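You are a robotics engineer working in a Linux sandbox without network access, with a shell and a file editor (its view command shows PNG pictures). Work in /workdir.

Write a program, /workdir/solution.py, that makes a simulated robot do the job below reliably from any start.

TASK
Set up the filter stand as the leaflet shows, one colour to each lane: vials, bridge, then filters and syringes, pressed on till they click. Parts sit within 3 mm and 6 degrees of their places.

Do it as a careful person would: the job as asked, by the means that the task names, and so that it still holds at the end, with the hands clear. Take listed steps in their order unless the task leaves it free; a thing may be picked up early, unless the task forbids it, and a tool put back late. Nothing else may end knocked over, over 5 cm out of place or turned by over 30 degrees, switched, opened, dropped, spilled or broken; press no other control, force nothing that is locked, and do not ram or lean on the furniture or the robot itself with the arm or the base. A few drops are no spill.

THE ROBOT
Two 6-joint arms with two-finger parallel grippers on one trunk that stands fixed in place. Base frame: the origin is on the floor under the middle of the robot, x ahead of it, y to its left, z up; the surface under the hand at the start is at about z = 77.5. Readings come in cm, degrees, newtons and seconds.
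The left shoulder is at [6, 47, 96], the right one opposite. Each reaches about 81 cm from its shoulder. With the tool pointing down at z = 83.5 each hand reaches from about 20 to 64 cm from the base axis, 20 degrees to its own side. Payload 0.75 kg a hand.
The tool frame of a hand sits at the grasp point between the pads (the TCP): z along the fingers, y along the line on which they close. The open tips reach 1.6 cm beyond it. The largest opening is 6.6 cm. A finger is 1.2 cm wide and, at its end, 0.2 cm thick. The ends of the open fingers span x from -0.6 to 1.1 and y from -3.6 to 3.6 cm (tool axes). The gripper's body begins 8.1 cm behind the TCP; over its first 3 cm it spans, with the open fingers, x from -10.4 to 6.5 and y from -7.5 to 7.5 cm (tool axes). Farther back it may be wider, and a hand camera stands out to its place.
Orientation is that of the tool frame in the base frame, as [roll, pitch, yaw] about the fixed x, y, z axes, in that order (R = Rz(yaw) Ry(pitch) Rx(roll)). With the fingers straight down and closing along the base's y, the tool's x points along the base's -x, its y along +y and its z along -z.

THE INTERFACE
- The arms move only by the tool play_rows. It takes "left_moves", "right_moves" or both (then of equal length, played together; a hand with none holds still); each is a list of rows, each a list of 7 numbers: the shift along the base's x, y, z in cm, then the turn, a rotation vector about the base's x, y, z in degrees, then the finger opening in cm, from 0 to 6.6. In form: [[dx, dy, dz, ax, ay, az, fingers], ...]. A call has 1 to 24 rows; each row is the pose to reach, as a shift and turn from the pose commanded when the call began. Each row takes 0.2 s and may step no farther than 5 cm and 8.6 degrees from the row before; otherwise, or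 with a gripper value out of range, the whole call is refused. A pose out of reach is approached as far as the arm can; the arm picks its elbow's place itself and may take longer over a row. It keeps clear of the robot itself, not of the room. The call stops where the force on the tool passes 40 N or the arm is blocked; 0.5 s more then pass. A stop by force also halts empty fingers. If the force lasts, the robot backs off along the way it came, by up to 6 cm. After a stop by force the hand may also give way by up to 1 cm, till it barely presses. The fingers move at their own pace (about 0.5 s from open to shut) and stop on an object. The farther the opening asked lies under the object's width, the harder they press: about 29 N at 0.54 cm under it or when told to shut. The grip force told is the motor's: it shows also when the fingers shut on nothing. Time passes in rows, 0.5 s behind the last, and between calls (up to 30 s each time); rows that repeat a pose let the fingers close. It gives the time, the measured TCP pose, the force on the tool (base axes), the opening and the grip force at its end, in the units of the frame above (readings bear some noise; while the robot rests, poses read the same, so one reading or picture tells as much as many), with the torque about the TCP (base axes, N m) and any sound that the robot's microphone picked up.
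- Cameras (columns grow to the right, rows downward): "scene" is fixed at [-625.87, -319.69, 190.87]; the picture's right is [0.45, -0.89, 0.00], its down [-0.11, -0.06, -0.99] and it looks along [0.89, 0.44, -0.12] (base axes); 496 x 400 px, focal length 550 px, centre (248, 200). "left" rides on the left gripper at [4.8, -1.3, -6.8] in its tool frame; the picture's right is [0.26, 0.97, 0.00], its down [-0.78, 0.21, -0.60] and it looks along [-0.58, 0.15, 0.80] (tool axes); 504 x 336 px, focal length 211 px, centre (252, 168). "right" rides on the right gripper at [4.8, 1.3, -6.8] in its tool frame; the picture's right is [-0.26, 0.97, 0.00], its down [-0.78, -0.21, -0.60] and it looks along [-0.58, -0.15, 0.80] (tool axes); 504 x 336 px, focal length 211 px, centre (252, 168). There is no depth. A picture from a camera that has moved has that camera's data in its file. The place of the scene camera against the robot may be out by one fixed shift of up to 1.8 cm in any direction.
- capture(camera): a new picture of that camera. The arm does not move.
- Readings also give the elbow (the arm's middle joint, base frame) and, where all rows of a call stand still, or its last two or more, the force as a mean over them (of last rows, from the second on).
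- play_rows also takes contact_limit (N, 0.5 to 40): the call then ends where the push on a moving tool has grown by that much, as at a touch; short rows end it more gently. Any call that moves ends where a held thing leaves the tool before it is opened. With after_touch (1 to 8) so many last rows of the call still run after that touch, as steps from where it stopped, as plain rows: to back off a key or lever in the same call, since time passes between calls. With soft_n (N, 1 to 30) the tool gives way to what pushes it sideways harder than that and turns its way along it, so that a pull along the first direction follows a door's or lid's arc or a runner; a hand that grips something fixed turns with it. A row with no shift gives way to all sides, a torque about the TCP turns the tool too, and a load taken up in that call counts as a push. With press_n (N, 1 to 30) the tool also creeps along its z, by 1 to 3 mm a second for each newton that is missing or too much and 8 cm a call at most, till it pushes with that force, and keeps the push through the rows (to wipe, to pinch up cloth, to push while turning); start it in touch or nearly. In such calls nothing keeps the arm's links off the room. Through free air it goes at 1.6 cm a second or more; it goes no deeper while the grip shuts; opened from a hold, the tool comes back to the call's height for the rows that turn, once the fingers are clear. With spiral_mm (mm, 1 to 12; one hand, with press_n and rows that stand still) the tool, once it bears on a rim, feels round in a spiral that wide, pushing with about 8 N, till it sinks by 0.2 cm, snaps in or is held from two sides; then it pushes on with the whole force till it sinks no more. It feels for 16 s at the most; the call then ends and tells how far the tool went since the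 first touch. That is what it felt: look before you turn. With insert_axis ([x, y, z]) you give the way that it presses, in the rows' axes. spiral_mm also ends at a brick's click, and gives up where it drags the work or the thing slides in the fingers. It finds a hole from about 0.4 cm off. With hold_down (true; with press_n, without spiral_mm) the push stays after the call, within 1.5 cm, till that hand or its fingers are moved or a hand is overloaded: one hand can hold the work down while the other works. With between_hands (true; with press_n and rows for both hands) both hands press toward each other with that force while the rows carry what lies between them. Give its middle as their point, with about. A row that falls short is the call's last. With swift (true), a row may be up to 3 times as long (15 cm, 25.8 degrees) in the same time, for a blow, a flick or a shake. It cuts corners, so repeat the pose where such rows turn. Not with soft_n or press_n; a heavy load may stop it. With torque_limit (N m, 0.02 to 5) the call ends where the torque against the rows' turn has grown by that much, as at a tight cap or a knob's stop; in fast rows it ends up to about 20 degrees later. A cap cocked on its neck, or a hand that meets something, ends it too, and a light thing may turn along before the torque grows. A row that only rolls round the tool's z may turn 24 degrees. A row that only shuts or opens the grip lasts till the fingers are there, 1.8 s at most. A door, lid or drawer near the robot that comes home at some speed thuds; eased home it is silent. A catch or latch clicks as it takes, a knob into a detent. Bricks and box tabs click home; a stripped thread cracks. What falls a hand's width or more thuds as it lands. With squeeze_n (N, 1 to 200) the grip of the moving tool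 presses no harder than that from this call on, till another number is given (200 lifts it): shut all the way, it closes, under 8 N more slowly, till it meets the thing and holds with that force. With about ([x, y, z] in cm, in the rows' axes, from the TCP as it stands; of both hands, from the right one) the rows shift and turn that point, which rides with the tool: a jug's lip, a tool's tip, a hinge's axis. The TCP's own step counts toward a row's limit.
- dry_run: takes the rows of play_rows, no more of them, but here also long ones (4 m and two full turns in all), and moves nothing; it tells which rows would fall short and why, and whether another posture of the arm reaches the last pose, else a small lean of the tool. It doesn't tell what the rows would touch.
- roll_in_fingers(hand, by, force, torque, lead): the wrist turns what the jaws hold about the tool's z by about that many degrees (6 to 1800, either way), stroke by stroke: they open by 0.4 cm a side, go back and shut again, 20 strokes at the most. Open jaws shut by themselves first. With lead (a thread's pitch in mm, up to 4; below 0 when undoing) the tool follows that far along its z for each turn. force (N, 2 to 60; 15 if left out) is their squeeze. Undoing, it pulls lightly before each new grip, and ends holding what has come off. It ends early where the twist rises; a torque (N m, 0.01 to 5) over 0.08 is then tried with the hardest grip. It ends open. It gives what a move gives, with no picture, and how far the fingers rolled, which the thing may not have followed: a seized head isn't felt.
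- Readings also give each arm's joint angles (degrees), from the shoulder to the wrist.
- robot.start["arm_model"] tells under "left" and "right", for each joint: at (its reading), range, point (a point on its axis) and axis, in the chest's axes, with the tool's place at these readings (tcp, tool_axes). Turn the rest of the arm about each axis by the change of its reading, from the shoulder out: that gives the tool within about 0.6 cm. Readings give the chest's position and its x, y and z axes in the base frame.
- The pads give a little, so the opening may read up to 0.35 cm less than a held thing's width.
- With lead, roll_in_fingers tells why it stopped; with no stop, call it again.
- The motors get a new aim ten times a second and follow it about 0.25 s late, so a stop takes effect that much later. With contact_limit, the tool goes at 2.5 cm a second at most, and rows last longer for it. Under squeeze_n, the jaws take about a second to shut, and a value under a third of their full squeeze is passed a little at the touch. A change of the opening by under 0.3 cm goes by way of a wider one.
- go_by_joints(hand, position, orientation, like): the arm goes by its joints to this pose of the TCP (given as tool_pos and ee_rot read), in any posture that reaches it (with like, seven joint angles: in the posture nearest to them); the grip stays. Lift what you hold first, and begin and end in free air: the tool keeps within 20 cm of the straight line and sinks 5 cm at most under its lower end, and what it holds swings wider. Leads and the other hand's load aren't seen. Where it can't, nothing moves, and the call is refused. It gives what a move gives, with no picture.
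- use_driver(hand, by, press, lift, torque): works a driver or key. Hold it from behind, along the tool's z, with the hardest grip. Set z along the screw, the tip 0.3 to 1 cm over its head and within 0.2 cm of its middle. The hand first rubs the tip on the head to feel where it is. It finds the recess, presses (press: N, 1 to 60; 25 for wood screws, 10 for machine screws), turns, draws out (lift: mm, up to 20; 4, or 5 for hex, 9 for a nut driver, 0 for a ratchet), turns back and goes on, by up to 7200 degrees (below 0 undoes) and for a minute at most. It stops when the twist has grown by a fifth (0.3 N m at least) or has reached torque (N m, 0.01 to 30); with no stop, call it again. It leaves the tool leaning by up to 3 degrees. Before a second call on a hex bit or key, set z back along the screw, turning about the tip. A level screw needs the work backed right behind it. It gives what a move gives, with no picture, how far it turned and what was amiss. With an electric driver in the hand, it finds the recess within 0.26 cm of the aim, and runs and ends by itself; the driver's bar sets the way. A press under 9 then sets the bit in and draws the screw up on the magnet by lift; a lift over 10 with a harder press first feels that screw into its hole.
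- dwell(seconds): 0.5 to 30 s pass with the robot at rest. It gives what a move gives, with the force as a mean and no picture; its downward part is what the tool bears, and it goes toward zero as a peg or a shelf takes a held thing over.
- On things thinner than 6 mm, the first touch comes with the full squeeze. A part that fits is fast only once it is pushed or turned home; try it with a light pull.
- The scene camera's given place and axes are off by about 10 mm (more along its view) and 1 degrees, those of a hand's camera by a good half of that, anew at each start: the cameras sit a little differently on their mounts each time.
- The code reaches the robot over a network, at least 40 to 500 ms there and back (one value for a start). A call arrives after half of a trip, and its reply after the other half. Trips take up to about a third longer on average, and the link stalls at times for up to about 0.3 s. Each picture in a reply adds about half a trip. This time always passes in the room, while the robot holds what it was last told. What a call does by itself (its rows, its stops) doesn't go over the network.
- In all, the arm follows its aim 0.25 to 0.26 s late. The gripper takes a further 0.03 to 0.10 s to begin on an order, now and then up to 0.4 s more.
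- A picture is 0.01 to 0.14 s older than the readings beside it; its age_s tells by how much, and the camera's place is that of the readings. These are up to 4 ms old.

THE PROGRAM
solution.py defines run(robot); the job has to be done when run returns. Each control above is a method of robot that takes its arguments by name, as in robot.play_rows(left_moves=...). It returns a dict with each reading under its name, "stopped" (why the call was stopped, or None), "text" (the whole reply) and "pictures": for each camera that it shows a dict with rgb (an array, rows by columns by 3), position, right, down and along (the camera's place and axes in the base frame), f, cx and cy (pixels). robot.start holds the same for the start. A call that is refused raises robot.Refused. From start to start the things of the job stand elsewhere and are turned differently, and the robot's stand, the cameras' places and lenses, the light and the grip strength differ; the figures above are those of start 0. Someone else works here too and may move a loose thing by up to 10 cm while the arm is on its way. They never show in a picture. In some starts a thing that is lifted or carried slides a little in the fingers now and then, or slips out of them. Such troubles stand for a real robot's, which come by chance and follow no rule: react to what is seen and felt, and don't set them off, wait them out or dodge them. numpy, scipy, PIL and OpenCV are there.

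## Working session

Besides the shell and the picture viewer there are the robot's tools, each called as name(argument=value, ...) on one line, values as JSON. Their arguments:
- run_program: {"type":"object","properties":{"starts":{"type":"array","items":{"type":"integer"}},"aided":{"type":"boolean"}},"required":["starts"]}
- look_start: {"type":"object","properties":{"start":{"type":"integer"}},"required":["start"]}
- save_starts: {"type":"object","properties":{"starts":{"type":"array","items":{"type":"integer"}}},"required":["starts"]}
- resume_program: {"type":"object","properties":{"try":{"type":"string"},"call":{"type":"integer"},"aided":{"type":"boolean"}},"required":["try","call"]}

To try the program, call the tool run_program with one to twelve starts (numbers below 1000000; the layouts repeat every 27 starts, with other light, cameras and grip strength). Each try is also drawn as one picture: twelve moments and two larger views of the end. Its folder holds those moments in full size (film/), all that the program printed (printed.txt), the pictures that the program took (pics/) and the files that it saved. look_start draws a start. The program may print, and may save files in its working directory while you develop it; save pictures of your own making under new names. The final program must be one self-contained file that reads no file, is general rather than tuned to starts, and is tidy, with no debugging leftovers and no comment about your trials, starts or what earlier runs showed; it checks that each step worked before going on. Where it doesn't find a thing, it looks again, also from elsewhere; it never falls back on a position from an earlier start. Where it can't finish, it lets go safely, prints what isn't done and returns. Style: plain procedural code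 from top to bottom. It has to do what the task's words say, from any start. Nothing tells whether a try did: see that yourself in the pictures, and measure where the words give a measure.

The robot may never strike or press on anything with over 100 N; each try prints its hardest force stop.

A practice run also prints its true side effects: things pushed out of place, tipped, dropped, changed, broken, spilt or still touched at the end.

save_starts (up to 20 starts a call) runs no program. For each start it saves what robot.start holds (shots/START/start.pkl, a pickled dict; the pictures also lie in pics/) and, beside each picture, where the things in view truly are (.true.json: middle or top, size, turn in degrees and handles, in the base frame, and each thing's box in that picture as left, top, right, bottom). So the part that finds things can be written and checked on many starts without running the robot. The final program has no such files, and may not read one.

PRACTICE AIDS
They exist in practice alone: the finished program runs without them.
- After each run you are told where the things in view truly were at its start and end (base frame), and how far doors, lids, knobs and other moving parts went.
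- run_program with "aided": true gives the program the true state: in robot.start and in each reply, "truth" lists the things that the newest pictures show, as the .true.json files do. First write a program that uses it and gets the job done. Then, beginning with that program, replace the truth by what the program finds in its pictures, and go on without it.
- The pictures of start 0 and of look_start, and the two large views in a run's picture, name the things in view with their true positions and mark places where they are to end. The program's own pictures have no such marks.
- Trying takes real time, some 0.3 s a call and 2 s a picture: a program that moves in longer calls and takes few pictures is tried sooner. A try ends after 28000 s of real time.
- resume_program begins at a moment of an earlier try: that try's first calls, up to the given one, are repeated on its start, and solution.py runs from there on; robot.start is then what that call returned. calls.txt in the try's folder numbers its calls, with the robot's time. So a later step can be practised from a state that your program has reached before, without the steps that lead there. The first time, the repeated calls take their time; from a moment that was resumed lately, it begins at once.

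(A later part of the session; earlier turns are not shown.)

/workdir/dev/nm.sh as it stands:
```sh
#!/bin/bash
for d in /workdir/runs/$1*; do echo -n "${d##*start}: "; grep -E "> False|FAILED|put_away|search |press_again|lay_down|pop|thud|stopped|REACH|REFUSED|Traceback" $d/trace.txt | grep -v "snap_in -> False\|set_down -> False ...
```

run_program(starts=[308,309,310,311,312,313,314,315,316,317,318,319])

```text
start 308: the program ran to its end; ended at 762 s after 439 calls; force stops 0; side effects: none; picture: runs/061_start308/film.png
truly, at the start (base frame, cm): filter stand middle [55.3, -6.9, 82.5], turned -10.0 degrees; port bridge middle [31.9, -11.6, 79.3], turned 71.0 degrees; collecting vial middle [50.8, 7.7, 80.3], turned -132.0 degrees; collecting vial middle [36.3, 18.7, 80.3], turned 20.0 degrees; collecting vial middle [45.2, 10.7, 80.3], turned -150.0 degrees; disc filter middle [46.1, -37.5, 79.9], turned -89.0 degrees; disc filter middle [45.9, -21.9, 79.9], turned -89.0 degrees; sample syringe middle [65.5, -23.5, 84.4], turned -110.0 degrees; sample syringe middle [63.8, -28.4, 84.4], turned -110.0 degrees; monitor middle [54.4, -66.6, 95.5], turned -102.0 degrees; vial tray middle [49.0, 27.0, 78.1], turned -90.0 degrees; filter block middle [46.0, -29.7, 78.5], turned -89.0 degrees
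truly, at the end (base frame, cm): filter stand middle [55.3, -6.9, 82.5], turned -10.0 degrees; port bridge middle [55.2, -6.9, 86.4], turned -10.0 degrees; collecting vial middle [47.9, -5.6, 81.0], turned -35.0 degrees; collecting vial middle [52.8, -6.5, 81.0], turned -36.0 degrees; collecting vial middle [57.7, -7.4, 81.0], turned 13.0 degrees; collecting vial middle [62.6, -8.3, 81.0], turned -172.0 degrees; disc filter middle [47.9, -5.6, 88.9], turned 176.0 degrees; sample syringe middle [47.9, -5.6, 95.7], turned -44.0 degrees; disc filter middle [52.8, -6.5, 88.9], turned -8.0 degrees; sample syringe middle [52.8, -6.5, 95.7], turned -68.0 degrees; disc filter middle [57.7, -7.4, 88.9], turned 176.0 degrees; sample syringe middle [57.7, -7.4, 95.7], turned -28.0 degrees; disc filter middle [62.6, -8.3, 88.9], turned -16.0 degrees; sample syringe middle [62.6, -8.3, 95.7], turned 3.0 degrees; filter block middle [46.0, -29.8, 78.5], turned -89.0 degrees
The filter stand is set up.
calls 440 cpu 56 heard ['snap', 'snap', 'snap', 'snap', 'snap', 'snap', 'snap, pop', 'snap', 'snap, pop', 'snap']

start 309: the program ran to its end; ended at 830 s after 418 calls; force stops 0; side effects: none; picture: runs/061_start309/film.png
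truly, at the start (base frame, cm): filter stand middle [56.0, 2.8, 82.5], turned -94.0 degrees; port bridge middle [39.1, -3.8, 79.3], turned -100.0 degrees; collecting vial middle [61.8, 28.6, 80.3], turned 125.0 degrees; collecting vial middle [48.4, 31.3, 80.7], turned -156.0 degrees; collecting vial middle [34.6, 25.0, 80.3], turned 12.0 degrees; collecting vial middle [30.2, 19.1, 80.3], turned 151.0 degrees; disc filter middle [50.1, -26.4, 79.9], turned -89.0 degrees; sample syringe middle [68.9, -34.6, 84.4], turned -54.0 degrees; disc filter middle [50.3, -36.8, 79.9], turned -89.0 degrees; sample syringe middle [65.8, -30.4, 84.4], turned -54.0 degrees; disc filter middle [50.0, -21.2, 79.9], turned -89.0 degrees; sample syringe middle [59.6, -22.1, 84.4], turned -54.0 degrees; disc filter middle [50.2, -31.6, 79.9], turned -89.0 degrees; sample syringe middle [62.7, -26.2, 84.4], turned -54.0 degrees; vial tray middle [49.4, 26.5, 78.1], turned -95.0 degrees; filter block middle [50.2, -29.0, 78.5], turned -89.0 degrees
truly, at the end (base frame, cm): filter stand middle [56.0, 2.8, 82.5], turned -94.0 degrees; port bridge middle [56.0, 2.8, 86.4], turned -94.0 degrees; collecting vial middle [56.1, 5.3, 81.0], turned 35.0 degrees; collecting vial middle [55.8, 0.3, 81.0], turned 122.0 degrees; collecting vial middle [55.5, -4.7, 81.0], turned 149.0 degrees; disc filter middle [56.5, 10.3, 88.9], turned -10.0 degrees; sample syringe middle [56.5, 10.3, 95.7], turned -93.0 degrees; disc filter middle [56.1, 5.3, 88.9], turned 14.0 degrees; sample syringe middle [56.1, 5.3, 95.7], turned -47.0 degrees; disc filter middle [55.8, 0.3, 88.9], turned 5.0 degrees; sample syringe middle [55.8, 0.3, 95.7], turned -7.0 degrees; disc filter middle [55.5, -4.7, 88.9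], turned -11.0 degrees; sample syringe middle [55.5, -4.7, 95.7], turned 33.0 degrees; vial tray middle [49.4, 26.5, 78.1], turned -95.0 degrees; filter block middle [50.2, -29.0, 78.5], turned -89.0 degrees
The filter stand is set up.
calls 419 cpu 122 heard ['snap', 'snap', 'snap', 'snap', 'snap', 'snap', 'snap', 'snap']

start 310: the program ran to its end; ended at 669 s after 421 calls; force stops 0; side effects: none; picture: runs/061_start310/film.png
truly, at the start (base frame, cm): filter stand middle [51.4, 1.8, 82.5], turned 97.0 degrees; port bridge middle [38.2, -12.5, 79.3], turned 79.0 degrees; collecting vial middle [39.7, 12.9, 80.3], turned -41.0 degrees; collecting vial middle [49.6, 31.4, 80.3], turned 148.0 degrees; collecting vial middle [54.8, 18.6, 80.3], turned 82.0 degrees; collecting vial middle [63.2, 33.4, 80.7], turned 64.0 degrees; disc filter middle [49.1, -24.6, 79.9], turned -95.0 degrees; sample syringe middle [61.1, -31.5, 84.4], turned -120.0 degrees; disc filter middle [48.3, -34.9, 79.9], turned -95.0 degrees; sample syringe middle [63.8, -27.0, 84.4], turned -120.0 degrees; disc filter middle [49.6, -19.4, 79.9], turned -95.0 degrees; sample syringe middle [69.0, -18.0, 84.4], turned -120.0 degrees; disc filter middle [48.7, -29.8, 79.9], turned -95.0 degrees; sample syringe middle [66.4, -22.5, 84.4], turned -120.0 degrees; filter block middle [48.9, -27.2, 78.5], turned -95.0 degrees; syringe block middle [65.1, -24.8, 79.9], turned -120.0 degrees
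truly, at the end (base frame, cm): filter stand middle [51.4, 1.8, 82.5], turned 97.0 degrees; port bridge middle [51.4, 1.8, 86.4], turned 97.0 degrees; collecting vial middle [52.4, -5.6, 81.0], turned -5.0 degrees; collecting vial middle [51.8, -0.7, 81.0], turned -114.0 degrees; collecting vial middle [51.2, 4.3, 81.0], turned 61.0 degrees; disc filter middle [52.4, -5.7, 88.9], turned 166.0 degrees; sample syringe middle [52.4, -5.7, 95.7], turned -91.0 degrees; disc filter middle [51.8, -0.7, 88.9], turned 22.0 degrees; sample syringe middle [51.8, -0.7, 95.7], turned -115.0 degrees; disc filter middle [51.1, 4.3, 88.9], turned -154.0 degrees; sample syringe middle [51.1, 4.3, 95.7], turned -108.0 degrees; disc filter middle [50.5, 9.2, 88.9], turned 7.0 degrees; sample syringe middle [50.5, 9.2, 95.7], turned -92.0 degrees; filter block middle [48.9, -27.2, 78.5], turned -95.0 degrees
The filter stand is set up.
calls 422 cpu 52 heard ['snap', 'snap', 'snap', 'snap', 'snap', 'snap', 'snap', 'snap']

start 311: the program ran to its end; ended at 724 s after 453 calls; force stops 0; side effects: none; picture: runs/061_start311/film.png
truly, at the start (base frame, cm): filter stand middle [56.0, -0.3, 82.5], turned -82.0 degrees; port bridge middle [34.2, -3.1, 79.3], turned -110.0 degrees; collecting vial middle [40.0, 17.1, 80.3], turned -27.0 degrees; collecting vial middle [39.6, 34.7, 80.3], turned 49.0 degrees; collecting vial middle [46.3, 18.6, 80.3], turned 80.0 degrees; disc filter middle [34.5, -26.7, 79.9], turned -107.0 degrees; sample syringe middle [54.5, -37.3, 84.4], turned -97.0 degrees; disc filter middle [31.5, -36.7, 79.9], turned -107.0 degrees; sample syringe middle [55.1, -32.1, 84.4], turned -97.0 degrees; disc filter middle [35.9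, -21.7, 79.9], turned -107.0 degrees; sample syringe middle [56.3, -21.8, 84.4], turned -97.0 degrees; disc filter middle [33.0, -31.7, 79.9], turned -107.0 degrees; sample syringe middle [55.7, -27.0, 84.4], turned -97.0 degrees; filter block middle [33.7, -29.2, 78.5], turned -107.0 degrees; syringe block middle [55.4, -29.6, 79.9], turned -97.0 degrees; vial tray middle [55.1, 25.2, 78.1], turned -91.0 degrees
truly, at the end (base frame, cm): filter stand middle [56.0, -0.3, 82.5], turned -82.0 degrees; port bridge middle [56.0, -0.2, 86.4], turned -82.0 degrees; collecting vial middle [55.5, 2.2, 81.0], turned 131.0 degrees; collecting vial middle [56.3, -2.7, 81.0], turned -166.0 degrees; collecting vial middle [57.0, -7.7, 81.0], turned 27.0 degrees; disc filter middle [54.9, 7.2, 88.9], turned -8.0 degrees; sample syringe middle [54.9, 7.2, 95.7], turned -38.0 degrees; disc filter middle [55.6, 2.3, 88.9], turned 25.0 degrees; sample syringe middle [55.6, 2.3, 95.7], turned -44.0 degrees; disc filter middle [56.3, -2.7, 88.9], turned 32.0 degrees; sample syringe middle [56.3, -2.7, 95.7], turned -38.0 degrees; disc filter middle [57.1, -7.6, 88.9], turned 169.0 degrees; sample syringe middle [57.1, -7.6, 95.7], turned -4.0 degrees; filter block middle [33.7, -29.2, 78.5], turned -107.0 degrees; syringe block middle [55.4, -29.6, 79.9], turned -97.0 degrees
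The filter stand is set up.
calls 454 cpu 73 heard ['snap', 'snap', 'snap', 'snap', 'snap', 'snap', 'snap', 'snap']

start 312: the program ran to its end; ended at 819 s after 494 calls; force stops 0; side effects: none; picture: runs/061_start312/film.png
truly, at the start (base frame, cm): filter stand middle [57.1, -2.7, 82.5], turned 70.0 degrees; port bridge middle [40.0, 3.0, 79.3], turned 77.0 degrees; collecting vial middle [54.1, 16.3, 80.3], turned 119.0 degrees; collecting vial middle [32.3, 26.0, 80.3], turned -14.0 degrees; collecting vial middle [31.2, 33.0, 80.3], turned 81.0 degrees; collecting vial middle [31.3, 14.1, 80.3], turned -179.0 degrees; disc filter middle [42.8, -27.6, 79.9], turned -95.0 degrees; sample syringe middle [60.1, -38.7, 84.4], turned -84.0 degrees; disc filter middle [41.8, -38.0, 79.9], turned -95.0 degrees; sample syringe middle [59.6, -33.5, 84.4], turned -84.0 degrees; disc filter middle [43.3, -22.4, 79.9], turned -95.0 degrees; sample syringe middle [58.5, -23.2, 84.4], turned -84.0 degrees; disc filter middle [42.3, -32.8, 79.9], turned -95.0 degrees; sample syringe middle [59.0, -28.4, 84.4], turned -84.0 degrees; filter block middle [42.5, -30.2, 78.5], turned -95.0 degrees; syringe block middle [59.3, -30.9, 79.9], turned -84.0 degrees
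truly, at the end (base frame, cm): filter stand middle [57.1, -2.7, 82.5], turned 70.0 degrees; port bridge middle [57.1, -2.7, 86.4], turned 70.0 degrees; collecting vial middle [54.6, -9.7, 81.0], turned 120.0 degrees; collecting vial middle [56.3, -5.1, 81.0], turned -106.0 degrees; collecting vial middle [57.9, -0.3, 81.0], turned -170.0 degrees; collecting vial middle [59.7, 4.3, 81.0], turned 127.0 degrees; disc filter middle [54.5, -9.8, 88.9], turned 171.0 degrees; sample syringe middle [54.5, -9.8, 95.7], turned 30.0 degrees; disc filter middle [56.3, -5.1, 88.9], turned 2.0 degrees; sample syringe middle [56.3, -5.1, 95.7], turned 7.0 degrees; disc filter middle [58.0, -0.4, 88.9], turned 3.0 degrees; sample syringe middle [58.0, -0.4, 95.7], turned -50.0 degrees; disc filter middle [59.7, 4.3, 88.9], turned -11.0 degrees; sample syringe middle [59.7, 4.3, 95.7], turned -50.0 degrees; filter block middle [42.5, -30.2, 78.5], turned -95.0 degrees; vial tray middle [49.0, 27.0, 78.1], turned -90.0 degrees
The filter stand is set up.
calls 495 cpu 69 heard ['snap', 'snap', 'snap', 'snap', 'snap', 'snap, pop', 'snap', 'snap', 'snap']

start 313: the program ran to its end; ended at 674 s after 402 calls; force stops 0; side effects: none; picture: runs/061_start313/film.png
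truly, at the start (base frame, cm): filter stand middle [54.6, -0.9, 82.5], turned 100.0 degrees; port bridge middle [42.6, -3.8, 79.3], turned 97.0 degrees; collecting vial middle [56.5, 38.0, 80.3], turned -9.0 degrees; collecting vial middle [32.1, 16.6, 80.3], turned 29.0 degrees; collecting vial middle [45.8, 34.6, 80.3], turned -57.0 degrees; collecting vial middle [57.0, 19.2, 80.7], turned 27.0 degrees; disc filter middle [49.2, -31.5, 79.9], turned -108.0 degrees; sample syringe middle [68.4, -36.7, 84.4], turned -77.0 degrees; disc filter middle [46.0, -41.4, 79.9], turned -108.0 degrees; sample syringe middle [67.2, -31.7, 84.4], turned -77.0 degrees; disc filter middle [50.7, -26.5, 79.9], turned -108.0 degrees; disc filter middle [47.6, -36.5, 79.9], turned -108.0 degrees; filter block middle [48.4, -34.0, 78.5], turned -108.0 degrees; monitor middle [54.4, -66.6, 95.5], turned -102.0 degrees; vial tray middle [54.3, 23.9, 78.1], turned -89.0 degrees; syringe block middle [66.6, -29.1, 79.9], turned -77.0 degrees
truly, at the end (base frame, cm): filter stand middle [54.6, -0.9, 82.5], turned 100.0 degrees; port bridge middle [54.6, -0.9, 86.4], turned 100.0 degrees; collecting vial middle [56.0, -8.4, 81.0], turned -146.0 degrees; collecting vial middle [55.0, -3.4, 81.0], turned 47.0 degrees; collecting vial middle [54.2, 1.5, 81.0], turned -178.0 degrees; disc filter middle [55.9, -8.3, 88.9], turned -12.0 degrees; sample syringe middle [55.9, -8.3, 95.7], turned -29.0 degrees; disc filter middle [55.0, -3.4, 88.9], turned 45.0 degrees; sample syringe middle [55.0, -3.4, 95.7], turned -45.0 degrees; disc filter middle [54.2, 1.5, 88.9], turned 12.0 degrees; sample syringe middle [54.2, 1.5, 95.7], turned -125.0 degrees; sample syringe middle [53.3, 6.5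, 95.7], turned -85.0 degrees; filter block middle [48.3, -34.0, 78.5], turned -108.0 degrees
The filter stand is set up.
calls 403 cpu 64 heard ['snap', 'snap', 'snap', 'snap', 'snap', 'snap', 'snap', 'snap']

start 314: the program ran to its end; ended at 731 s after 451 calls; force stops 0; side effects: none; picture: runs/061_start314/film.png
truly, at the start (base frame, cm): filter stand middle [49.9, 22.7, 82.5], turned 93.0 degrees; port bridge middle [35.7, 23.3, 79.3], turned -81.0 degrees; collecting vial middle [27.7, 36.4, 80.3], turned -50.0 degrees; collecting vial middle [62.9, 16.7, 80.3], turned 13.0 degrees; collecting vial middle [39.9, 42.7, 80.3], turned -43.0 degrees; disc filter middle [36.7, -6.1, 79.9], turned -83.0 degrees; sample syringe middle [58.1, -14.0, 84.4], turned -61.0 degrees; disc filter middle [37.9, -16.5, 79.9], turned -83.0 degrees; disc filter middle [36.0, -1.0, 79.9], turned -83.0 degrees; sample syringe middle [50.4, -0.4, 84.4], turned -61.0 degrees; disc filter middle [37.3, -11.3, 79.9], turned -83.0 degrees; monitor middle [49.4, -41.6, 95.5], turned -102.0 degrees; filter block middle [37.0, -8.7, 78.5], turned -83.0 degrees; syringe block middle [54.3, -7.2, 79.9], turned -61.0 degrees
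truly, at the end (base frame, cm): filter stand middle [49.8, 22.7, 82.5], turned 93.0 degrees; port bridge middle [49.8, 22.7, 86.4], turned 93.0 degrees; collecting vial middle [50.3, 15.1, 81.0], turned 166.0 degrees; collecting vial middle [49.9, 20.2, 81.0], turned -89.0 degrees; collecting vial middle [49.6, 25.2, 81.0], turned -49.0 degrees; collecting vial middle [49.4, 30.1, 81.0], turned -115.0 degrees; disc filter middle [50.3, 15.2, 88.9], turned -80.0 degrees; sample syringe middle [50.3, 15.2, 95.7], turned -8.0 degrees; disc filter middle [50.0, 20.2, 88.9], turned 31.0 degrees; sample syringe middle [50.0, 20.2, 95.7], turned 30.0 degrees; disc filter middle [49.7, 25.2, 88.9], turned -1.0 degrees; sample syringe middle [49.7, 25.2, 95.7], turned 5.0 degrees; disc filter middle [49.4, 30.2, 88.9], turned 39.0 degrees; sample syringe middle [49.4, 30.2, 95.7], turned -138.0 degrees; monitor middle [49.4, -41.6, 95.5], turned -102.0 degrees; filter block middle [37.0, -8.6, 78.5], turned -83.0 degrees
The filter stand is set up.
calls 452 cpu 55 heard ['snap', 'snap', 'snap', 'snap', 'snap, pop', 'snap', 'snap', 'snap, pop', 'snap', 'snap, pop', 'snap']

start 315: the program ran to its end; ended at 671 s after 419 calls; force stops 0; side effects: none; picture: runs/061_start315/film.png
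truly, at the start (base frame, cm): filter stand middle [43.9, 25.9, 82.5], turned -85.0 degrees; port bridge middle [31.9, 40.4, 79.3], turned -90.0 degrees; collecting vial middle [55.8, 31.2, 80.3], turned 34.0 degrees; collecting vial middle [32.0, 19.5, 80.3], turned -45.0 degrees; collecting vial middle [61.2, 33.5, 80.3], turned -75.0 degrees; disc filter middle [33.4, -5.3, 79.9], turned -73.0 degrees; sample syringe middle [53.2, -11.8, 84.4], turned -70.0 degrees; disc filter middle [36.4, -15.3, 79.9], turned -73.0 degrees; sample syringe middle [51.3, -6.9, 84.4], turned -70.0 degrees; disc filter middle [31.8, -0.3, 79.9], turned -73.0 degrees; sample syringe middle [47.7, 2.8, 84.4], turned -70.0 degrees; disc filter middle [34.9, -10.3, 79.9], turned -73.0 degrees; sample syringe middle [49.5, -2.0, 84.4], turned -70.0 degrees; filter block middle [34.1, -7.8, 78.5], turned -73.0 degrees; syringe block middle [50.4, -4.5, 79.9], turned -70.0 degrees; vial tray middle [44.0, 52.0, 78.1], turned -90.0 degrees
truly, at the end (base frame, cm): filter stand middle [43.9, 25.9, 82.5], turned -85.0 degrees; port bridge middle [43.9, 25.8, 86.4], turned -84.0 degrees; collecting vial middle [44.2, 23.4, 81.0], turned 98.0 degrees; collecting vial middle [44.7, 18.4, 81.0], turned -171.0 degrees; disc filter middle [43.1, 33.3, 88.9], turned -50.0 degrees; sample syringe middle [43.1, 33.3, 95.7], turned -151.0 degrees; disc filter middle [43.6, 28.3, 88.9], turned 48.0 degrees; sample syringe middle [43.6, 28.3, 95.7], turned -179.0 degrees; disc filter middle [44.1, 23.3, 88.9], turned 62.0 degrees; sample syringe middle [44.1, 23.3, 95.7], turned 2.0 degrees; disc filter middle [44.6, 18.4, 88.9], turned -74.0 degrees; sample syringe middle [44.6, 18.4, 95.7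], turned -7.0 degrees; monitor middle [49.4, -41.6, 95.5], turned -102.0 degrees; filter block middle [34.2, -7.7, 78.5], turned -73.0 degrees; vial tray middle [44.0, 52.0, 78.1], turned -90.0 degrees
The filter stand is set up.
calls 420 cpu 51 heard ['snap', 'snap', 'snap', 'snap', 'snap, pop', 'snap', 'snap', 'snap', 'snap']

start 316: the program ran to its end; ended at 679 s after 404 calls; force stops 0; side effects: none; picture: runs/061_start316/film.png
truly, at the start (base frame, cm): filter stand middle [52.4, -5.6, 82.5], turned 97.0 degrees; port bridge middle [40.2, -3.9, 79.3], turned 78.0 degrees; collecting vial middle [65.0, 1.7, 80.3], turned -98.0 degrees; collecting vial middle [35.3, 12.3, 80.3], turned -163.0 degrees; collecting vial middle [37.3, 18.2, 80.3], turned 40.0 degrees; collecting vial middle [61.0, 13.3, 80.3], turned -93.0 degrees; disc filter middle [42.1, -36.2, 79.9], turned -97.0 degrees; sample syringe middle [54.5, -43.7, 84.4], turned -121.0 degrees; disc filter middle [40.8, -46.5, 79.9], turned -97.0 degrees; sample syringe middle [57.2, -39.2, 84.4], turned -121.0 degrees; disc filter middle [42.8, -31.0, 79.9], turned -97.0 degrees; sample syringe middle [62.5, -30.3, 84.4], turned -121.0 degrees; disc filter middle [41.4, -41.3, 79.9], turned -97.0 degrees; sample syringe middle [59.8, -34.8, 84.4], turned -121.0 degrees; filter block middle [41.8, -38.8, 78.5], turned -97.0 degrees; vial tray middle [49.0, 22.0, 78.1], turned -90.0 degrees
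truly, at the end (base frame, cm): filter stand middle [52.4, -5.6, 82.5], turned 97.0 degrees; port bridge middle [52.4, -5.5, 86.4], turned 97.0 degrees; collecting vial middle [53.2, -13.0, 81.0], turned -165.0 degrees; collecting vial middle [52.7, -8.0, 81.0], turned 155.0 degrees; collecting vial middle [52.1, -3.1, 81.0], turned -106.0 degrees; collecting vial middle [51.5, 1.9, 81.0], turned -126.0 degrees; disc filter middle [53.3, -13.0, 88.9], turned 4.0 degrees; sample syringe middle [53.3, -13.0, 95.7], turned 28.0 degrees; disc filter middle [52.7, -8.0, 88.9], turned 20.0 degrees; sample syringe middle [52.7, -8.0, 95.7], turned 4.0 degrees; disc filter middle [52.1, -3.1, 88.9], turned -172.0 degrees; sample syringe middle [52.1, -3.1, 95.7], turned -28.0 degrees; disc filter middle [51.6, 1.9, 88.9], turned 12.0 degrees; sample syringe middle [51.6, 1.9, 95.7], turned -76.0 degrees; filter block middle [41.8, -38.8, 78.5], turned -97.0 degrees; vial tray middle [49.0, 22.0, 78.1], turned -90.0 degrees
The filter stand is set up.
calls 405 cpu 101 heard ['snap', 'snap', 'snap', 'snap', 'snap', 'snap', 'snap', 'snap']

start 317: the program ran to its end; ended at 705 s after 408 calls; force stops 0; side effects: none; picture: runs/061_start317/film.png
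truly, at the start (base frame, cm): filter stand middle [41.9, -5.3, 82.5], turned -98.0 degrees; port bridge middle [28.0, 1.3, 79.3], turned -78.0 degrees; collecting vial middle [58.6, -9.5, 80.3], turned -83.0 degrees; collecting vial middle [56.1, 18.4, 80.3], turned 70.0 degrees; collecting vial middle [31.9, 23.9, 80.3], turned -66.0 degrees; disc filter middle [30.5, -37.6, 79.9], turned -114.0 degrees; sample syringe middle [54.9, -46.6, 84.4], turned -63.0 degrees; disc filter middle [26.3, -47.1, 79.9], turned -114.0 degrees; sample syringe middle [52.6, -41.9, 84.4], turned -63.0 degrees; disc filter middle [32.5, -32.8, 79.9], turned -114.0 degrees; sample syringe middle [47.8, -32.7, 84.4], turned -63.0 degrees; disc filter middle [28.4, -42.3, 79.9], turned -114.0 degrees; sample syringe middle [50.2, -37.3, 84.4], turned -63.0 degrees; vial tray middle [44.0, 17.0, 78.1], turned -90.0 degrees; filter block middle [29.4, -39.9, 78.5], turned -114.0 degrees; syringe block middle [51.4, -39.6, 79.9], turned -63.0 degrees
truly, at the end (base frame, cm): filter stand middle [41.9, -5.3, 82.5], turned -98.0 degrees; port bridge middle [41.9, -5.4, 86.4], turned -98.0 degrees; collecting vial middle [42.2, -2.8, 81.0], turned -168.0 degrees; collecting vial middle [41.7, -7.8, 81.0], turned -39.0 degrees; collecting vial middle [40.9, -12.7, 81.0], turned 0.0 degrees; sample syringe middle [42.9, 2.1, 95.7], turned 12.0 degrees; disc filter middle [42.2, -2.9, 88.9], turned -150.0 degrees; sample syringe middle [42.2, -2.9, 95.7], turned 20.0 degrees; disc filter middle [41.6, -7.8, 88.9], turned 10.0 degrees; sample syringe middle [41.6, -7.8, 95.7], turned 164.0 degrees; disc filter middle [40.9, -12.8, 88.9], turned 1.0 degrees; sample syringe middle [40.9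, -12.8, 95.7], turned 172.0 degrees; filter block middle [29.4, -39.9, 78.5], turned -114.0 degrees; syringe block middle [51.4, -39.6, 79.9], turned -63.0 degrees
The filter stand is set up.
calls 409 cpu 48 heard ['snap', 'snap', 'snap', 'snap', 'snap', 'snap', 'snap', 'snap']

start 318: the simulator could not run this start; take another

start 319: the program ran to its end; ended at 709 s after 452 calls; force stops 0; side effects: none; picture: runs/061_start319/film.png
truly, at the start (base frame, cm): filter stand middle [51.5, -2.0, 82.5], turned 164.0 degrees; port bridge middle [30.9, 5.3, 79.3], turned -88.0 degrees; collecting vial middle [58.6, 19.3, 80.3], turned 16.0 degrees; collecting vial middle [31.8, 22.7, 80.3], turned 97.0 degrees; disc filter middle [40.0, -25.1, 79.9], turned -108.0 degrees; sample syringe middle [56.1, -33.9, 84.4], turned -87.0 degrees; disc filter middle [36.8, -35.0, 79.9], turned -108.0 degrees; sample syringe middle [55.8, -28.7, 84.4], turned -87.0 degrees; disc filter middle [41.6, -20.1, 79.9], turned -108.0 degrees; sample syringe middle [55.3, -18.4, 84.4], turned -87.0 degrees; disc filter middle [38.4, -30.0, 79.9], turned -108.0 degrees; sample syringe middle [55.5, -23.6, 84.4], turned -87.0 degrees; filter block middle [39.2, -27.5, 78.5], turned -108.0 degrees; vial tray middle [46.5, 26.2, 78.1], turned -97.0 degrees; syringe block middle [55.7, -26.1, 79.9], turned -87.0 degrees; monitor middle [54.4, -61.6, 95.5], turned -102.0 degrees
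truly, at the end (base frame, cm): filter stand middle [51.5, -2.0, 82.5], turned 164.0 degrees; port bridge middle [51.5, -2.0, 86.4], turned 164.0 degrees; collecting vial middle [58.7, -4.0, 81.0], turned 56.0 degrees; collecting vial middle [53.9, -2.7, 81.0], turned -152.0 degrees; collecting vial middle [49.1, -1.2, 81.0], turned 54.0 degrees; disc filter middle [58.7, -4.0, 88.9], turned 11.0 degrees; sample syringe middle [58.7, -4.0, 95.7], turned 8.0 degrees; disc filter middle [53.9, -2.7, 88.9], turned -13.0 degrees; sample syringe middle [53.9, -2.7, 95.7], turned 33.0 degrees; disc filter middle [49.1, -1.3, 88.9], turned 3.0 degrees; sample syringe middle [49.1, -1.3, 95.7], turned -31.0 degrees; disc filter middle [44.3, 0.1, 88.9], turned 3.0 degrees; sample syringe middle [44.3, 0.1, 95.7], turned 9.0 degrees; filter block middle [39.3, -27.6, 78.5], turned -108.0 degrees; syringe block middle [55.6, -26.2, 79.9], turned -87.0 degrees
The filter stand is set up.
calls 453 cpu 51 heard ['snap', 'snap', 'snap', 'snap', 'snap, pop', 'snap', 'snap', 'snap', 'snap']
```

```bash
cd /workdir && dev/nm.sh 061
```

```text
308: 381  snap, pop |384 press_again red filter|424  snap, pop |427 press_again blue filter|
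309: 
310: 
311: 165 !! play_rows stopped in row 7 (left hand): the held thin|165 fit_part left bridge -> False|165 put_away left bridge|167 search bridge|183 search -> True|
312: 374 lower right green syringe 1.27 -> False|412  snap, pop |415 press_again green filter|
313: 
314: 296  snap, pop |299 press_again green filter|366  snap, pop |369 press_again yellow filter|381 travel FAILED right [ 56.1 -12.93 92.36]|436  snap, pop |439 press_again red filter|
315: 317  snap, pop |320 press_again green filter|
316: 
317: 
319: 149 take -> False|344  snap, pop |347 press_again green filter|
```

run_program(starts=[322,349,376,320,321,323,324,325,326,327,328,329])

```text
start 322: the simulator could not run this start; take another

start 349: the simulator could not run this start; take another

start 376: the program ran to its end; ended at 991 s after 582 calls; force stops 0; side effects: none; picture: runs/062_start376/film.png
truly, at the start (base frame, cm): filter stand middle [53.5, 10.7, 82.5], turned 114.0 degrees; port bridge middle [36.1, 9.0, 79.3], turned 88.0 degrees; collecting vial middle [41.3, 48.8, 80.3], turned -43.0 degrees; collecting vial middle [43.6, 38.6, 80.7], turned 66.0 degrees; collecting vial middle [29.3, 26.5, 80.3], turned 51.0 degrees; disc filter middle [34.1, -17.6, 79.9], turned -80.0 degrees; sample syringe middle [64.0, -27.2, 84.4], turned -75.0 degrees; disc filter middle [35.8, -27.8, 79.9], turned -80.0 degrees; sample syringe middle [62.6, -22.2, 84.4], turned -75.0 degrees; disc filter middle [33.2, -12.5, 79.9], turned -80.0 degrees; sample syringe middle [59.9, -12.2, 84.4], turned -75.0 degrees; disc filter middle [34.9, -22.7, 79.9], turned -80.0 degrees; sample syringe middle [61.3, -17.2, 84.4], turned -75.0 degrees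; filter block middle [34.5, -20.2, 78.5], turned -80.0 degrees; vial tray middle [46.9, 35.5, 78.1], turned -69.0 degrees; syringe block middle [61.9, -19.7, 79.9], turned -75.0 degrees
truly, at the end (base frame, cm): filter stand middle [53.5, 10.7, 82.5], turned 114.0 degrees; port bridge middle [53.4, 10.8, 86.4], turned 114.0 degrees; collecting vial middle [56.5, 3.8, 81.0], turned 28.0 degrees; collecting vial middle [54.5, 8.5, 81.0], turned 97.0 degrees; collecting vial middle [52.5, 13.0, 81.0], turned 177.0 degrees; disc filter middle [56.5, 3.9, 88.9], turned -50.0 degrees; sample syringe middle [56.5, 3.9, 95.7], turned -5.0 degrees; disc filter middle [54.5, 8.5, 88.9], turned -138.0 degrees; sample syringe middle [54.5, 8.5, 95.7], turned -21.0 degrees; disc filter middle [52.4, 13.1, 88.9], turned -66.0 degrees; sample syringe middle [52.4, 13.1, 95.7], turned 4.0 degrees; disc filter middle [50.4, 17.6, 88.9], turned 94.0 degrees; sample syringe middle [50.4, 17.6, 95.7], turned -149.0 degrees; filter block middle [34.4, -20.1, 78.5], turned -80.0 degrees; vial tray middle [46.9, 35.5, 78.1], turned -69.0 degrees; monitor middle [54.4, -56.6, 95.5], turned -102.0 degrees
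The filter stand is set up.
calls 583 cpu 149 heard ['snap', 'snap', 'snap', 'snap', 'snap', 'snap', 'snap', 'snap']

start 320: the program ran to its end; ended at 852 s after 441 calls; force stops 0; side effects: none; picture: runs/062_start320/film.png
truly, at the start (base frame, cm): filter stand middle [47.8, -1.9, 82.5], turned -93.0 degrees; port bridge middle [31.7, -2.7, 79.3], turned -90.0 degrees; collecting vial middle [56.5, 5.5, 80.3], turned 93.0 degrees; collecting vial middle [24.8, 10.5, 80.3], turned 43.0 degrees; collecting vial middle [31.3, 23.9, 80.3], turned 116.0 degrees; collecting vial middle [26.1, 33.5, 80.3], turned -126.0 degrees; disc filter middle [29.2, -32.5, 79.9], turned -73.0 degrees; sample syringe middle [55.1, -41.2, 84.4], turned -61.0 degrees; disc filter middle [32.2, -42.5, 79.9], turned -73.0 degrees; sample syringe middle [52.6, -36.6, 84.4], turned -61.0 degrees; disc filter middle [27.7, -27.5, 79.9], turned -73.0 degrees; sample syringe middle [47.5, -27.6, 84.4], turned -61.0 degrees; disc filter middle [30.7, -37.5, 79.9], turned -73.0 degrees; sample syringe middle [50.0, -32.1, 84.4], turned -61.0 degrees; filter block middle [29.9, -35.0, 78.5], turned -73.0 degrees; syringe block middle [51.3, -34.4, 79.9], turned -61.0 degrees
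truly, at the end (base frame, cm): filter stand middle [47.8, -1.9, 82.5], turned -93.0 degrees; port bridge middle [47.8, -1.9, 86.4], turned -93.0 degrees; collecting vial middle [47.7, -4.4, 81.0], turned -6.0 degrees; collecting vial middle [47.4, -9.3, 81.0], turned -79.0 degrees; sample syringe middle [48.2, 5.5, 95.7], turned 34.0 degrees; disc filter middle [47.9, 0.6, 88.9], turned 85.0 degrees; sample syringe middle [47.9, 0.6, 95.7], turned 33.0 degrees; disc filter middle [47.7, -4.4, 88.9], turned -171.0 degrees; sample syringe middle [47.7, -4.4, 95.7], turned 33.0 degrees; disc filter middle [47.4, -9.4, 88.9], turned 69.0 degrees; sample syringe middle [47.4, -9.4, 95.7], turned 98.0 degrees; filter block middle [29.9, -35.1, 78.5], turned -73.0 degrees; vial tray middle [44.0, 22.0, 78.1], turned -90.0 degrees; syringe block middle [51.2, -34.4, 79.9], turned -61.0 degrees
The filter stand is set up.
calls 442 cpu 50 heard ['snap', 'snap', 'snap', 'snap', 'snap, pop', 'snap', 'snap', 'snap', 'snap']

start 321: the program ran to its end; ended at 867 s after 501 calls; force stops 0; side effects: none; picture: runs/062_start321/film.png
truly, at the start (base frame, cm): filter stand middle [58.9, 21.8, 82.5], turned 87.0 degrees; port bridge middle [41.4, 20.1, 79.3], turned 92.0 degrees; collecting vial middle [30.9, 45.0, 80.3], turned 35.0 degrees; collecting vial middle [33.5, 28.9, 80.3], turned -86.0 degrees; collecting vial middle [51.6, 60.5, 80.3], turned 8.0 degrees; disc filter middle [46.3, -8.3, 79.9], turned -117.0 degrees; sample syringe middle [63.2, -19.2, 84.4], turned -72.0 degrees; disc filter middle [41.6, -17.6, 79.9], turned -117.0 degrees; sample syringe middle [61.5, -14.3, 84.4], turned -72.0 degrees; disc filter middle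 [48.6, -3.7, 79.9], turned -117.0 degrees; sample syringe middle [58.3, -4.4, 84.4], turned -72.0 degrees; disc filter middle [44.0, -13.0, 79.9], turned -117.0 degrees; sample syringe middle [59.9, -9.3, 84.4], turned -72.0 degrees; filter block middle [45.1, -10.6, 78.5], turned -117.0 degrees; vial tray middle [49.0, 47.0, 78.1], turned -90.0 degrees; syringe block middle [60.7, -11.8, 79.9], turned -72.0 degrees
truly, at the end (base frame, cm): filter stand middle [58.9, 21.9, 82.5], turned 87.0 degrees; port bridge middle [58.9, 21.9, 86.4], turned 87.0 degrees; collecting vial middle [58.8, 19.3, 81.0], turned -152.0 degrees; collecting vial middle [59.1, 24.4, 81.0], turned -85.0 degrees; collecting vial middle [59.3, 29.3, 81.0], turned 108.0 degrees; disc filter middle [58.6, 14.4, 88.9], turned -81.0 degrees; sample syringe middle [58.6, 14.4, 95.7], turned 12.0 degrees; disc filter middle [58.8, 19.4, 88.9], turned -114.0 degrees; sample syringe middle [58.8, 19.4, 95.7], turned -4.0 degrees; disc filter middle [59.1, 24.4, 88.9], turned -49.0 degrees; sample syringe middle [59.1, 24.4, 95.7], turned 3.0 degrees; disc filter middle [59.3, 29.4, 88.9], turned 15.0 degrees; sample syringe middle [59.3, 29.4, 95.7], turned -115.0 degrees; monitor middle [54.4, -46.6, 95.5], turned -102.0 degrees; filter block middle [45.2, -10.5, 78.5], turned -117.0 degrees; vial tray middle [49.0, 47.0, 78.1], turned -90.0 degrees
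The filter stand is set up.
calls 502 cpu 54 heard ['snap', 'snap', 'snap', 'snap', 'snap', 'snap', 'snap, pop', 'snap', 'snap']

start 323: the program ran to its end; ended at 962 s after 588 calls; force stops 0; side effects: none; picture: runs/062_start323/film.png
truly, at the start (base frame, cm): filter stand middle [59.0, 16.2, 82.5], turned 170.0 degrees; port bridge middle [37.8, 27.1, 79.3], turned -98.0 degrees; collecting vial middle [28.5, 42.5, 80.3], turned 147.0 degrees; collecting vial middle [48.4, 30.7, 80.3], turned -61.0 degrees; collecting vial middle [50.8, 40.1, 80.3], turned 97.0 degrees; collecting vial middle [30.8, 54.6, 80.3], turned 10.0 degrees; disc filter middle [44.5, -3.3, 79.9], turned -96.0 degrees; sample syringe middle [53.3, -13.3, 84.4], turned -91.0 degrees; disc filter middle [43.5, -13.6, 79.9], turned -96.0 degrees; sample syringe middle [53.3, -8.1, 84.4], turned -91.0 degrees; disc filter middle [45.1, 1.9, 79.9], turned -96.0 degrees; sample syringe middle [53.5, 2.3, 84.4], turned -91.0 degrees; disc filter middle [44.0, -8.4, 79.9], turned -96.0 degrees; sample syringe middle [53.4, -2.9, 84.4], turned -91.0 degrees; filter block middle [44.3, -5.8, 78.5], turned -96.0 degrees; vial tray middle [44.0, 52.0, 78.1], turned -90.0 degrees
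truly, at the end (base frame, cm): filter stand middle [59.0, 16.2, 82.5], turned 170.0 degrees; port bridge middle [59.0, 16.2, 86.4], turned 170.0 degrees; collecting vial middle [66.4, 14.9, 81.0], turned 56.0 degrees; collecting vial middle [61.4, 15.8, 81.0], turned 152.0 degrees; disc filter middle [66.4, 14.9, 88.9], turned -82.0 degrees; sample syringe middle [66.4, 14.9, 95.7], turned -158.0 degrees; disc filter middle [61.5, 15.8, 88.9], turned -10.0 degrees; sample syringe middle [61.5, 15.8, 95.7], turned -149.0 degrees; disc filter middle [56.5, 16.6, 88.9], turned -66.0 degrees; sample syringe middle [56.5, 16.6, 95.7], turned -93.0 degrees; sample syringe middle [51.6, 17.5, 95.7], turned -78.0 degrees; monitor middle [49.4, -41.6, 95.5], turned -102.0 degrees
The filter stand is set up.
calls 589 cpu 73 heard ['snap', 'snap', 'snap', 'snap', 'snap', 'snap', 'snap', 'snap', 'pop, pop', 'pop', 'snap', 'pop', 'snap', 'snap', 'snap']

start 324: the program ran to its end; ended at 685 s after 432 calls; force stops 0; side effects: none; picture: runs/062_start324/film.png
truly, at the start (base frame, cm): filter stand middle [59.4, 15.6, 82.5], turned 9.0 degrees; port bridge middle [27.5, 21.3, 79.3], turned 100.0 degrees; collecting vial middle [28.6, 42.9, 80.3], turned 114.0 degrees; collecting vial middle [36.0, 28.6, 80.3], turned -139.0 degrees; collecting vial middle [50.9, 30.3, 80.3], turned -89.0 degrees; collecting vial middle [31.6, 52.0, 80.3], turned -123.0 degrees; disc filter middle [32.7, -4.7, 79.9], turned -69.0 degrees; sample syringe middle [47.1, -16.1, 84.4], turned -112.0 degrees; disc filter middle [36.3, -14.4, 79.9], turned -69.0 degrees; sample syringe middle [49.1, -11.3, 84.4], turned -112.0 degrees; disc filter middle [30.9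, 0.2, 79.9], turned -69.0 degrees; sample syringe middle [52.9, -1.6, 84.4], turned -112.0 degrees; disc filter middle [34.5, -9.5, 79.9], turned -69.0 degrees; sample syringe middle [51.0, -6.4, 84.4], turned -112.0 degrees; filter block middle [33.6, -7.1, 78.5], turned -69.0 degrees; syringe block middle [50.0, -8.9, 79.9], turned -112.0 degrees
truly, at the end (base frame, cm): filter stand middle [59.4, 15.6, 82.5], turned 9.0 degrees; port bridge middle [59.4, 15.6, 86.4], turned 9.0 degrees; collecting vial middle [52.0, 14.4, 81.0], turned -104.0 degrees; collecting vial middle [56.9, 15.2, 81.0], turned 50.0 degrees; collecting vial middle [61.9, 16.0, 81.0], turned 13.0 degrees; collecting vial middle [66.8, 16.8, 81.0], turned -37.0 degrees; disc filter middle [52.0, 14.4, 88.9], turned 9.0 degrees; sample syringe middle [52.0, 14.4, 95.7], turned -26.0 degrees; disc filter middle [56.9, 15.2, 88.9], turned -8.0 degrees; sample syringe middle [56.9, 15.2, 95.7], turned -50.0 degrees; disc filter middle [61.9, 16.0, 88.9], turned -72.0 degrees; sample syringe middle [61.9, 16.0, 95.7], turned -106.0 degrees; disc filter middle [66.8, 16.8, 88.9], turned -71.0 degrees; sample syringe middle [66.8, 16.8, 95.7], turned -138.0 degrees; monitor middle [49.4, -41.6, 95.5], turned -102.0 degrees; filter block middle [33.6, -7.0, 78.5], turned -70.0 degrees
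The filter stand is set up.
calls 433 cpu 40 heard ['snap', 'snap', 'snap', 'snap', 'snap, pop', 'snap', 'snap, pop', 'snap', 'snap', 'snap']

start 325: the program ran to its end; ended at 755 s after 495 calls; force stops 0; side effects: none; picture: runs/062_start325/film.png
truly, at the start (base frame, cm): filter stand middle [52.9, -1.4, 82.5], turned -89.0 degrees; port bridge middle [40.9, -3.4, 79.3], turned 91.0 degrees; collecting vial middle [65.3, -8.8, 80.3], turned 138.0 degrees; collecting vial middle [37.9, 39.5, 80.3], turned 170.0 degrees; collecting vial middle [63.8, 10.1, 80.3], turned -159.0 degrees; collecting vial middle [34.5, 2.4, 80.3], turned 142.0 degrees; disc filter middle [42.2, -28.1, 79.9], turned -109.0 degrees; sample syringe middle [53.7, -37.3, 84.4], turned -117.0 degrees; sample syringe middle [56.1, -32.6, 84.4], turned -117.0 degrees; disc filter middle [43.8, -23.2, 79.9], turned -109.0 degrees; sample syringe middle [60.8, -23.4, 84.4], turned -117.0 degrees; sample syringe middle [58.5, -28.0, 84.4], turned -117.0 degrees; monitor middle [54.4, -66.6, 95.5], turned -102.0 degrees; vial tray middle [49.0, 27.0, 78.1], turned -90.0 degrees
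truly, at the end (base frame, cm): filter stand middle [52.9, -1.4, 82.5], turned -89.0 degrees; port bridge middle [52.9, -1.4, 86.4], turned -89.0 degrees; collecting vial middle [52.9, 1.1, 81.0], turned -1.0 degrees; collecting vial middle [53.0, -3.9, 81.0], turned -164.0 degrees; collecting vial middle [53.1, -8.9, 81.0], turned -175.0 degrees; sample syringe middle [52.7, 6.1, 95.7], turned -55.0 degrees; disc filter middle [52.8, 1.1, 88.9], turned 23.0 degrees; sample syringe middle [52.8, 1.1, 95.7], turned -65.0 degrees; disc filter middle [52.9, -3.9, 88.9], turned 7.0 degrees; sample syringe middle [52.9, -3.9, 95.7], turned -177.0 degrees; disc filter middle [53.0, -8.9, 88.9], turned -17.0 degrees; sample syringe middle [53.0, -8.9, 95.7], turned -121.0 degrees; filter block middle [41.4, -30.6, 78.5], turned -109.0 degrees; vial tray middle [49.0, 27.0, 78.1], turned -90.0 degrees
The filter stand is set up.
calls 496 cpu 54 heard ['snap', 'snap', 'snap', 'snap', 'snap', 'snap', 'snap', 'snap']

start 326: the simulator could not run this start; take another

start 327: the program ran to its end; ended at 637 s after 416 calls; force stops 0; side effects: none; picture: runs/062_start327/film.png
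truly, at the start (base frame, cm): filter stand middle [45.8, 24.5, 82.5], turned -111.0 degrees; port bridge middle [29.1, 36.9, 79.3], turned 105.0 degrees; collecting vial middle [45.0, 63.1, 80.3], turned -80.0 degrees; collecting vial middle [60.3, 33.6, 80.3], turned -176.0 degrees; collecting vial middle [45.7, 43.4, 80.3], turned 140.0 degrees; collecting vial middle [63.3, 17.3, 80.3], turned 72.0 degrees; disc filter middle [34.2, -1.8, 79.9], turned -63.0 degrees; sample syringe middle [50.3, -12.1, 84.4], turned -108.0 degrees; disc filter middle [38.9, -11.0, 79.9], turned -63.0 degrees; sample syringe middle [51.9, -7.2, 84.4], turned -108.0 degrees; disc filter middle [31.9, 2.9, 79.9], turned -63.0 degrees; sample syringe middle [55.1, 2.7, 84.4], turned -108.0 degrees; disc filter middle [36.6, -6.4, 79.9], turned -63.0 degrees; sample syringe middle [53.5, -2.2, 84.4], turned -108.0 degrees; filter block middle [35.4, -4.1, 78.5], turned -63.0 degrees; syringe block middle [52.7, -4.7, 79.9], turned -108.0 degrees
truly, at the end (base frame, cm): filter stand middle [45.8, 24.5, 82.5], turned -111.0 degrees; port bridge middle [45.8, 24.4, 86.4], turned -111.0 degrees; collecting vial middle [48.4, 31.4, 81.0], turned 117.0 degrees; collecting vial middle [46.6, 26.7, 81.0], turned -35.0 degrees; collecting vial middle [45.0, 22.1, 81.0], turned 113.0 degrees; collecting vial middle [43.2, 17.4, 81.0], turned -35.0 degrees; disc filter middle [48.4, 31.5, 88.9], turned 14.0 degrees; sample syringe middle [48.4, 31.5, 95.7], turned -175.0 degrees; disc filter middle [46.7, 26.8, 88.9], turned -177.0 degrees; sample syringe middle [46.7, 26.8, 95.7], turned 177.0 degrees; disc filter middle [44.9, 22.1, 88.9], turned 166.0 degrees; sample syringe middle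 [44.9, 22.1, 95.7], turned -151.0 degrees; disc filter middle [43.2, 17.4, 88.9], turned -11.0 degrees; sample syringe middle [43.2, 17.4, 95.7], turned 0.0 degrees; monitor middle [49.4, -41.6, 95.5], turned -102.0 degrees; filter block middle [35.4, -4.2, 78.5], turned -63.0 degrees
The filter stand is set up.
calls 417 cpu 42 heard ['snap', 'snap', 'snap', 'snap', 'snap', 'snap, pop', 'snap', 'snap', 'snap', 'pop', 'snap']

start 328: the program ran to its end; ended at 1489 s after 828 calls; force stops 0; side effects: fs filter green is still touched; picture: runs/062_start328/film.png
truly, at the start (base frame, cm): filter stand middle [51.0, 7.9, 82.5], turned 101.0 degrees; port bridge middle [37.7, -0.4, 79.3], turned 92.0 degrees; collecting vial middle [35.6, 19.5, 80.3], turned 23.0 degrees; disc filter middle [45.5, -23.6, 79.9], turned -79.0 degrees; sample syringe middle [64.2, -36.2, 84.4], turned -72.0 degrees; disc filter middle [47.4, -33.8, 79.9], turned -79.0 degrees; sample syringe middle [62.6, -31.2, 84.4], turned -72.0 degrees; disc filter middle [44.5, -18.5, 79.9], turned -79.0 degrees; sample syringe middle [59.4, -21.3, 84.4], turned -72.0 degrees; disc filter middle [46.5, -28.7, 79.9], turned -79.0 degrees; sample syringe middle [61.0, -26.3, 84.4], turned -72.0 degrees; filter block middle [46.0, -26.1, 78.5], turned -79.0 degrees; vial tray middle [54.0, 32.0, 78.1], turned -90.0 degrees
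truly, at the end (base frame, cm): filter stand middle [51.0, 7.6, 82.5], turned 101.0 degrees; port bridge middle [48.4, 6.8, 85.8], turned 115.0 degrees; collecting vial middle [52.4, 0.3, 81.0], turned 52.0 degrees; collecting vial middle [51.5, 5.2, 81.0], turned -112.0 degrees; collecting vial middle [49.5, 15.0, 81.0], turned -25.0 degrees; disc filter middle [51.6, 0.1, 88.7], turned 33.0 degrees; sample syringe middle [64.2, -36.2, 84.4], turned -72.0 degrees; disc filter middle [49.4, 4.6, 88.4], turned 49.0 degrees; sample syringe middle [62.6, -31.2, 84.4], turned -72.0 degrees; disc filter middle [20.5, -31.6, 107.1], turned 34.0 degrees; sample syringe middle [59.4, -21.3, 84.4], turned -72.0 degrees; disc filter middle [45.1, 13.7, 87.9], turned 10.0 degrees; sample syringe middle [61.0, -26.3, 84.4], turned -72.0 degrees; filter block middle [46.1, -26.0, 78.5], turned -79.0 degrees; vial tray middle [54.0, 32.0, 78.1], turned -90.0 degrees
Traceback (most recent call last):
  File "solution.py", line 2140, in run
    try: _run(Spy(robot))
         ~~~~^^^^^^^^^^^^
  File "solution.py", line 2078, in run
    deliver(min(order, key=lambda name: failures(name) // 2))
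    ~~~~~~~^^^^^^^^^^^^^^^^^^^^^^^^^^^^^^^^^^^^^^^^^^^^^^^^^^
  File "solution.py", line 2112, in f
    try: r = g(*a, **k)
             ~^^^^^^^^^
  File "solution.py", line 2038, in deliver
    if not taken or not fit_part(h, name, place, FEEL):
                        ~~~~~~~~^^^^^^^^^^^^^^^^^^^^^^
  File "solution.py", line 2112, in f
    try: r = g(*a, **k)
             ~^^^^^^^^^
  File "solution.py", line 1914, in fit_part
    if not holding(h) or root(parent) != 'stand' or not search('stand'):
                                                        ~~~~~~^^^^^^^^^
  File "solution.py", line 2112, in f
    try: r = g(*a, **k)
             ~^^^^^^^^^
  File "solution.py", line 1720, in search
    if recover(name, pics, 130):
       ~~~~~~~^^^^^^^^^^^^^^^^^
  File "solution.py", line 1147, in recover
    if not discover(name, pics, least, (False, True)):
           ~~~~~~~~^^^^^^^^^^^^^^^^^^^^^^^^^^^^^^^^^^
  File "solution.py", line 1127, in discover
    found = [[f for tipped in attitudes for f in candidates(pic, name, None, tipped)] for pic in pics]
                                                 ~~~~~~~~~~^^^^^^^^^^^^^^^^^^^^^^^^^
  File "solution.py", line 987, in candidates
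    for pose in guesses(pic, name, tipped):
                ~~~~~~~^^^^^^^^^^^^^^^^^^^
  File "solution.py", line 948, in guesses
    for tilt, middle, shelf in itertools.product(ATTITUDES[kind], MIDDLES[kind], [None] + known(SUPPORTS + ['bridge'])):
                                                 ~~~~~~~~~^^^^^^
KeyError: 'stand'
calls 829 cpu 72 heard ['snap', 'snap', 'snap', 'snap', 'pop']

start 329: the program ran to its end; ended at 729 s after 450 calls; force stops 0; side effects: none; picture: runs/062_start329/film.png
truly, at the start (base frame, cm): filter stand middle [45.5, -2.0, 82.5], turned -97.0 degrees; port bridge middle [32.3, -7.4, 79.3], turned -90.0 degrees; collecting vial middle [52.8, 30.3, 80.3], turned -63.0 degrees; collecting vial middle [56.7, 24.0, 80.3], turned -174.0 degrees; collecting vial middle [34.7, 14.3, 80.3], turned -115.0 degrees; disc filter middle [37.8, -32.5, 79.9], turned -127.0 degrees; sample syringe middle [52.3, -45.8, 84.4], turned -97.0 degrees; disc filter middle [31.6, -40.9, 79.9], turned -127.0 degrees; sample syringe middle [53.0, -40.7, 84.4], turned -97.0 degrees; disc filter middle [40.9, -28.4, 79.9], turned -127.0 degrees; sample syringe middle [54.3, -30.4, 84.4], turned -97.0 degrees; disc filter middle [34.7, -36.7, 79.9], turned -127.0 degrees; sample syringe middle [53.6, -35.5, 84.4], turned -97.0 degrees; filter block middle [36.2, -34.6, 78.5], turned -127.0 degrees; syringe block middle [53.3, -38.1, 79.9], turned -97.0 degrees
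truly, at the end (base frame, cm): filter stand middle [45.5, -2.0, 82.5], turned -97.0 degrees; port bridge middle [45.5, -2.0, 86.4], turned -97.0 degrees; collecting vial middle [45.8, 0.4, 81.0], turned -3.0 degrees; collecting vial middle [45.1, -4.5, 81.0], turned 69.0 degrees; collecting vial middle [44.5, -9.4, 81.0], turned -103.0 degrees; disc filter middle [46.4, 5.4, 88.9], turned 157.0 degrees; sample syringe middle [46.4, 5.4, 95.7], turned -57.0 degrees; disc filter middle [45.8, 0.5, 88.9], turned 28.0 degrees; sample syringe middle [45.8, 0.5, 95.7], turned -66.0 degrees; disc filter middle [45.2, -4.5, 88.9], turned -156.0 degrees; sample syringe middle [45.2, -4.5, 95.7], turned 89.0 degrees; disc filter middle [44.6, -9.4, 88.9], turned 28.0 degrees; sample syringe middle [44.6, -9.4, 95.7], turned 121.0 degrees; filter block middle [36.2, -34.6, 78.5], turned -127.0 degrees; syringe block middle [53.3, -38.1, 79.9], turned -98.0 degrees
The filter stand is set up.
calls 451 cpu 51 heard ['snap', 'snap', 'snap', 'snap', 'snap, pop', 'snap', 'snap', 'snap, pop', 'snap', 'snap']
```

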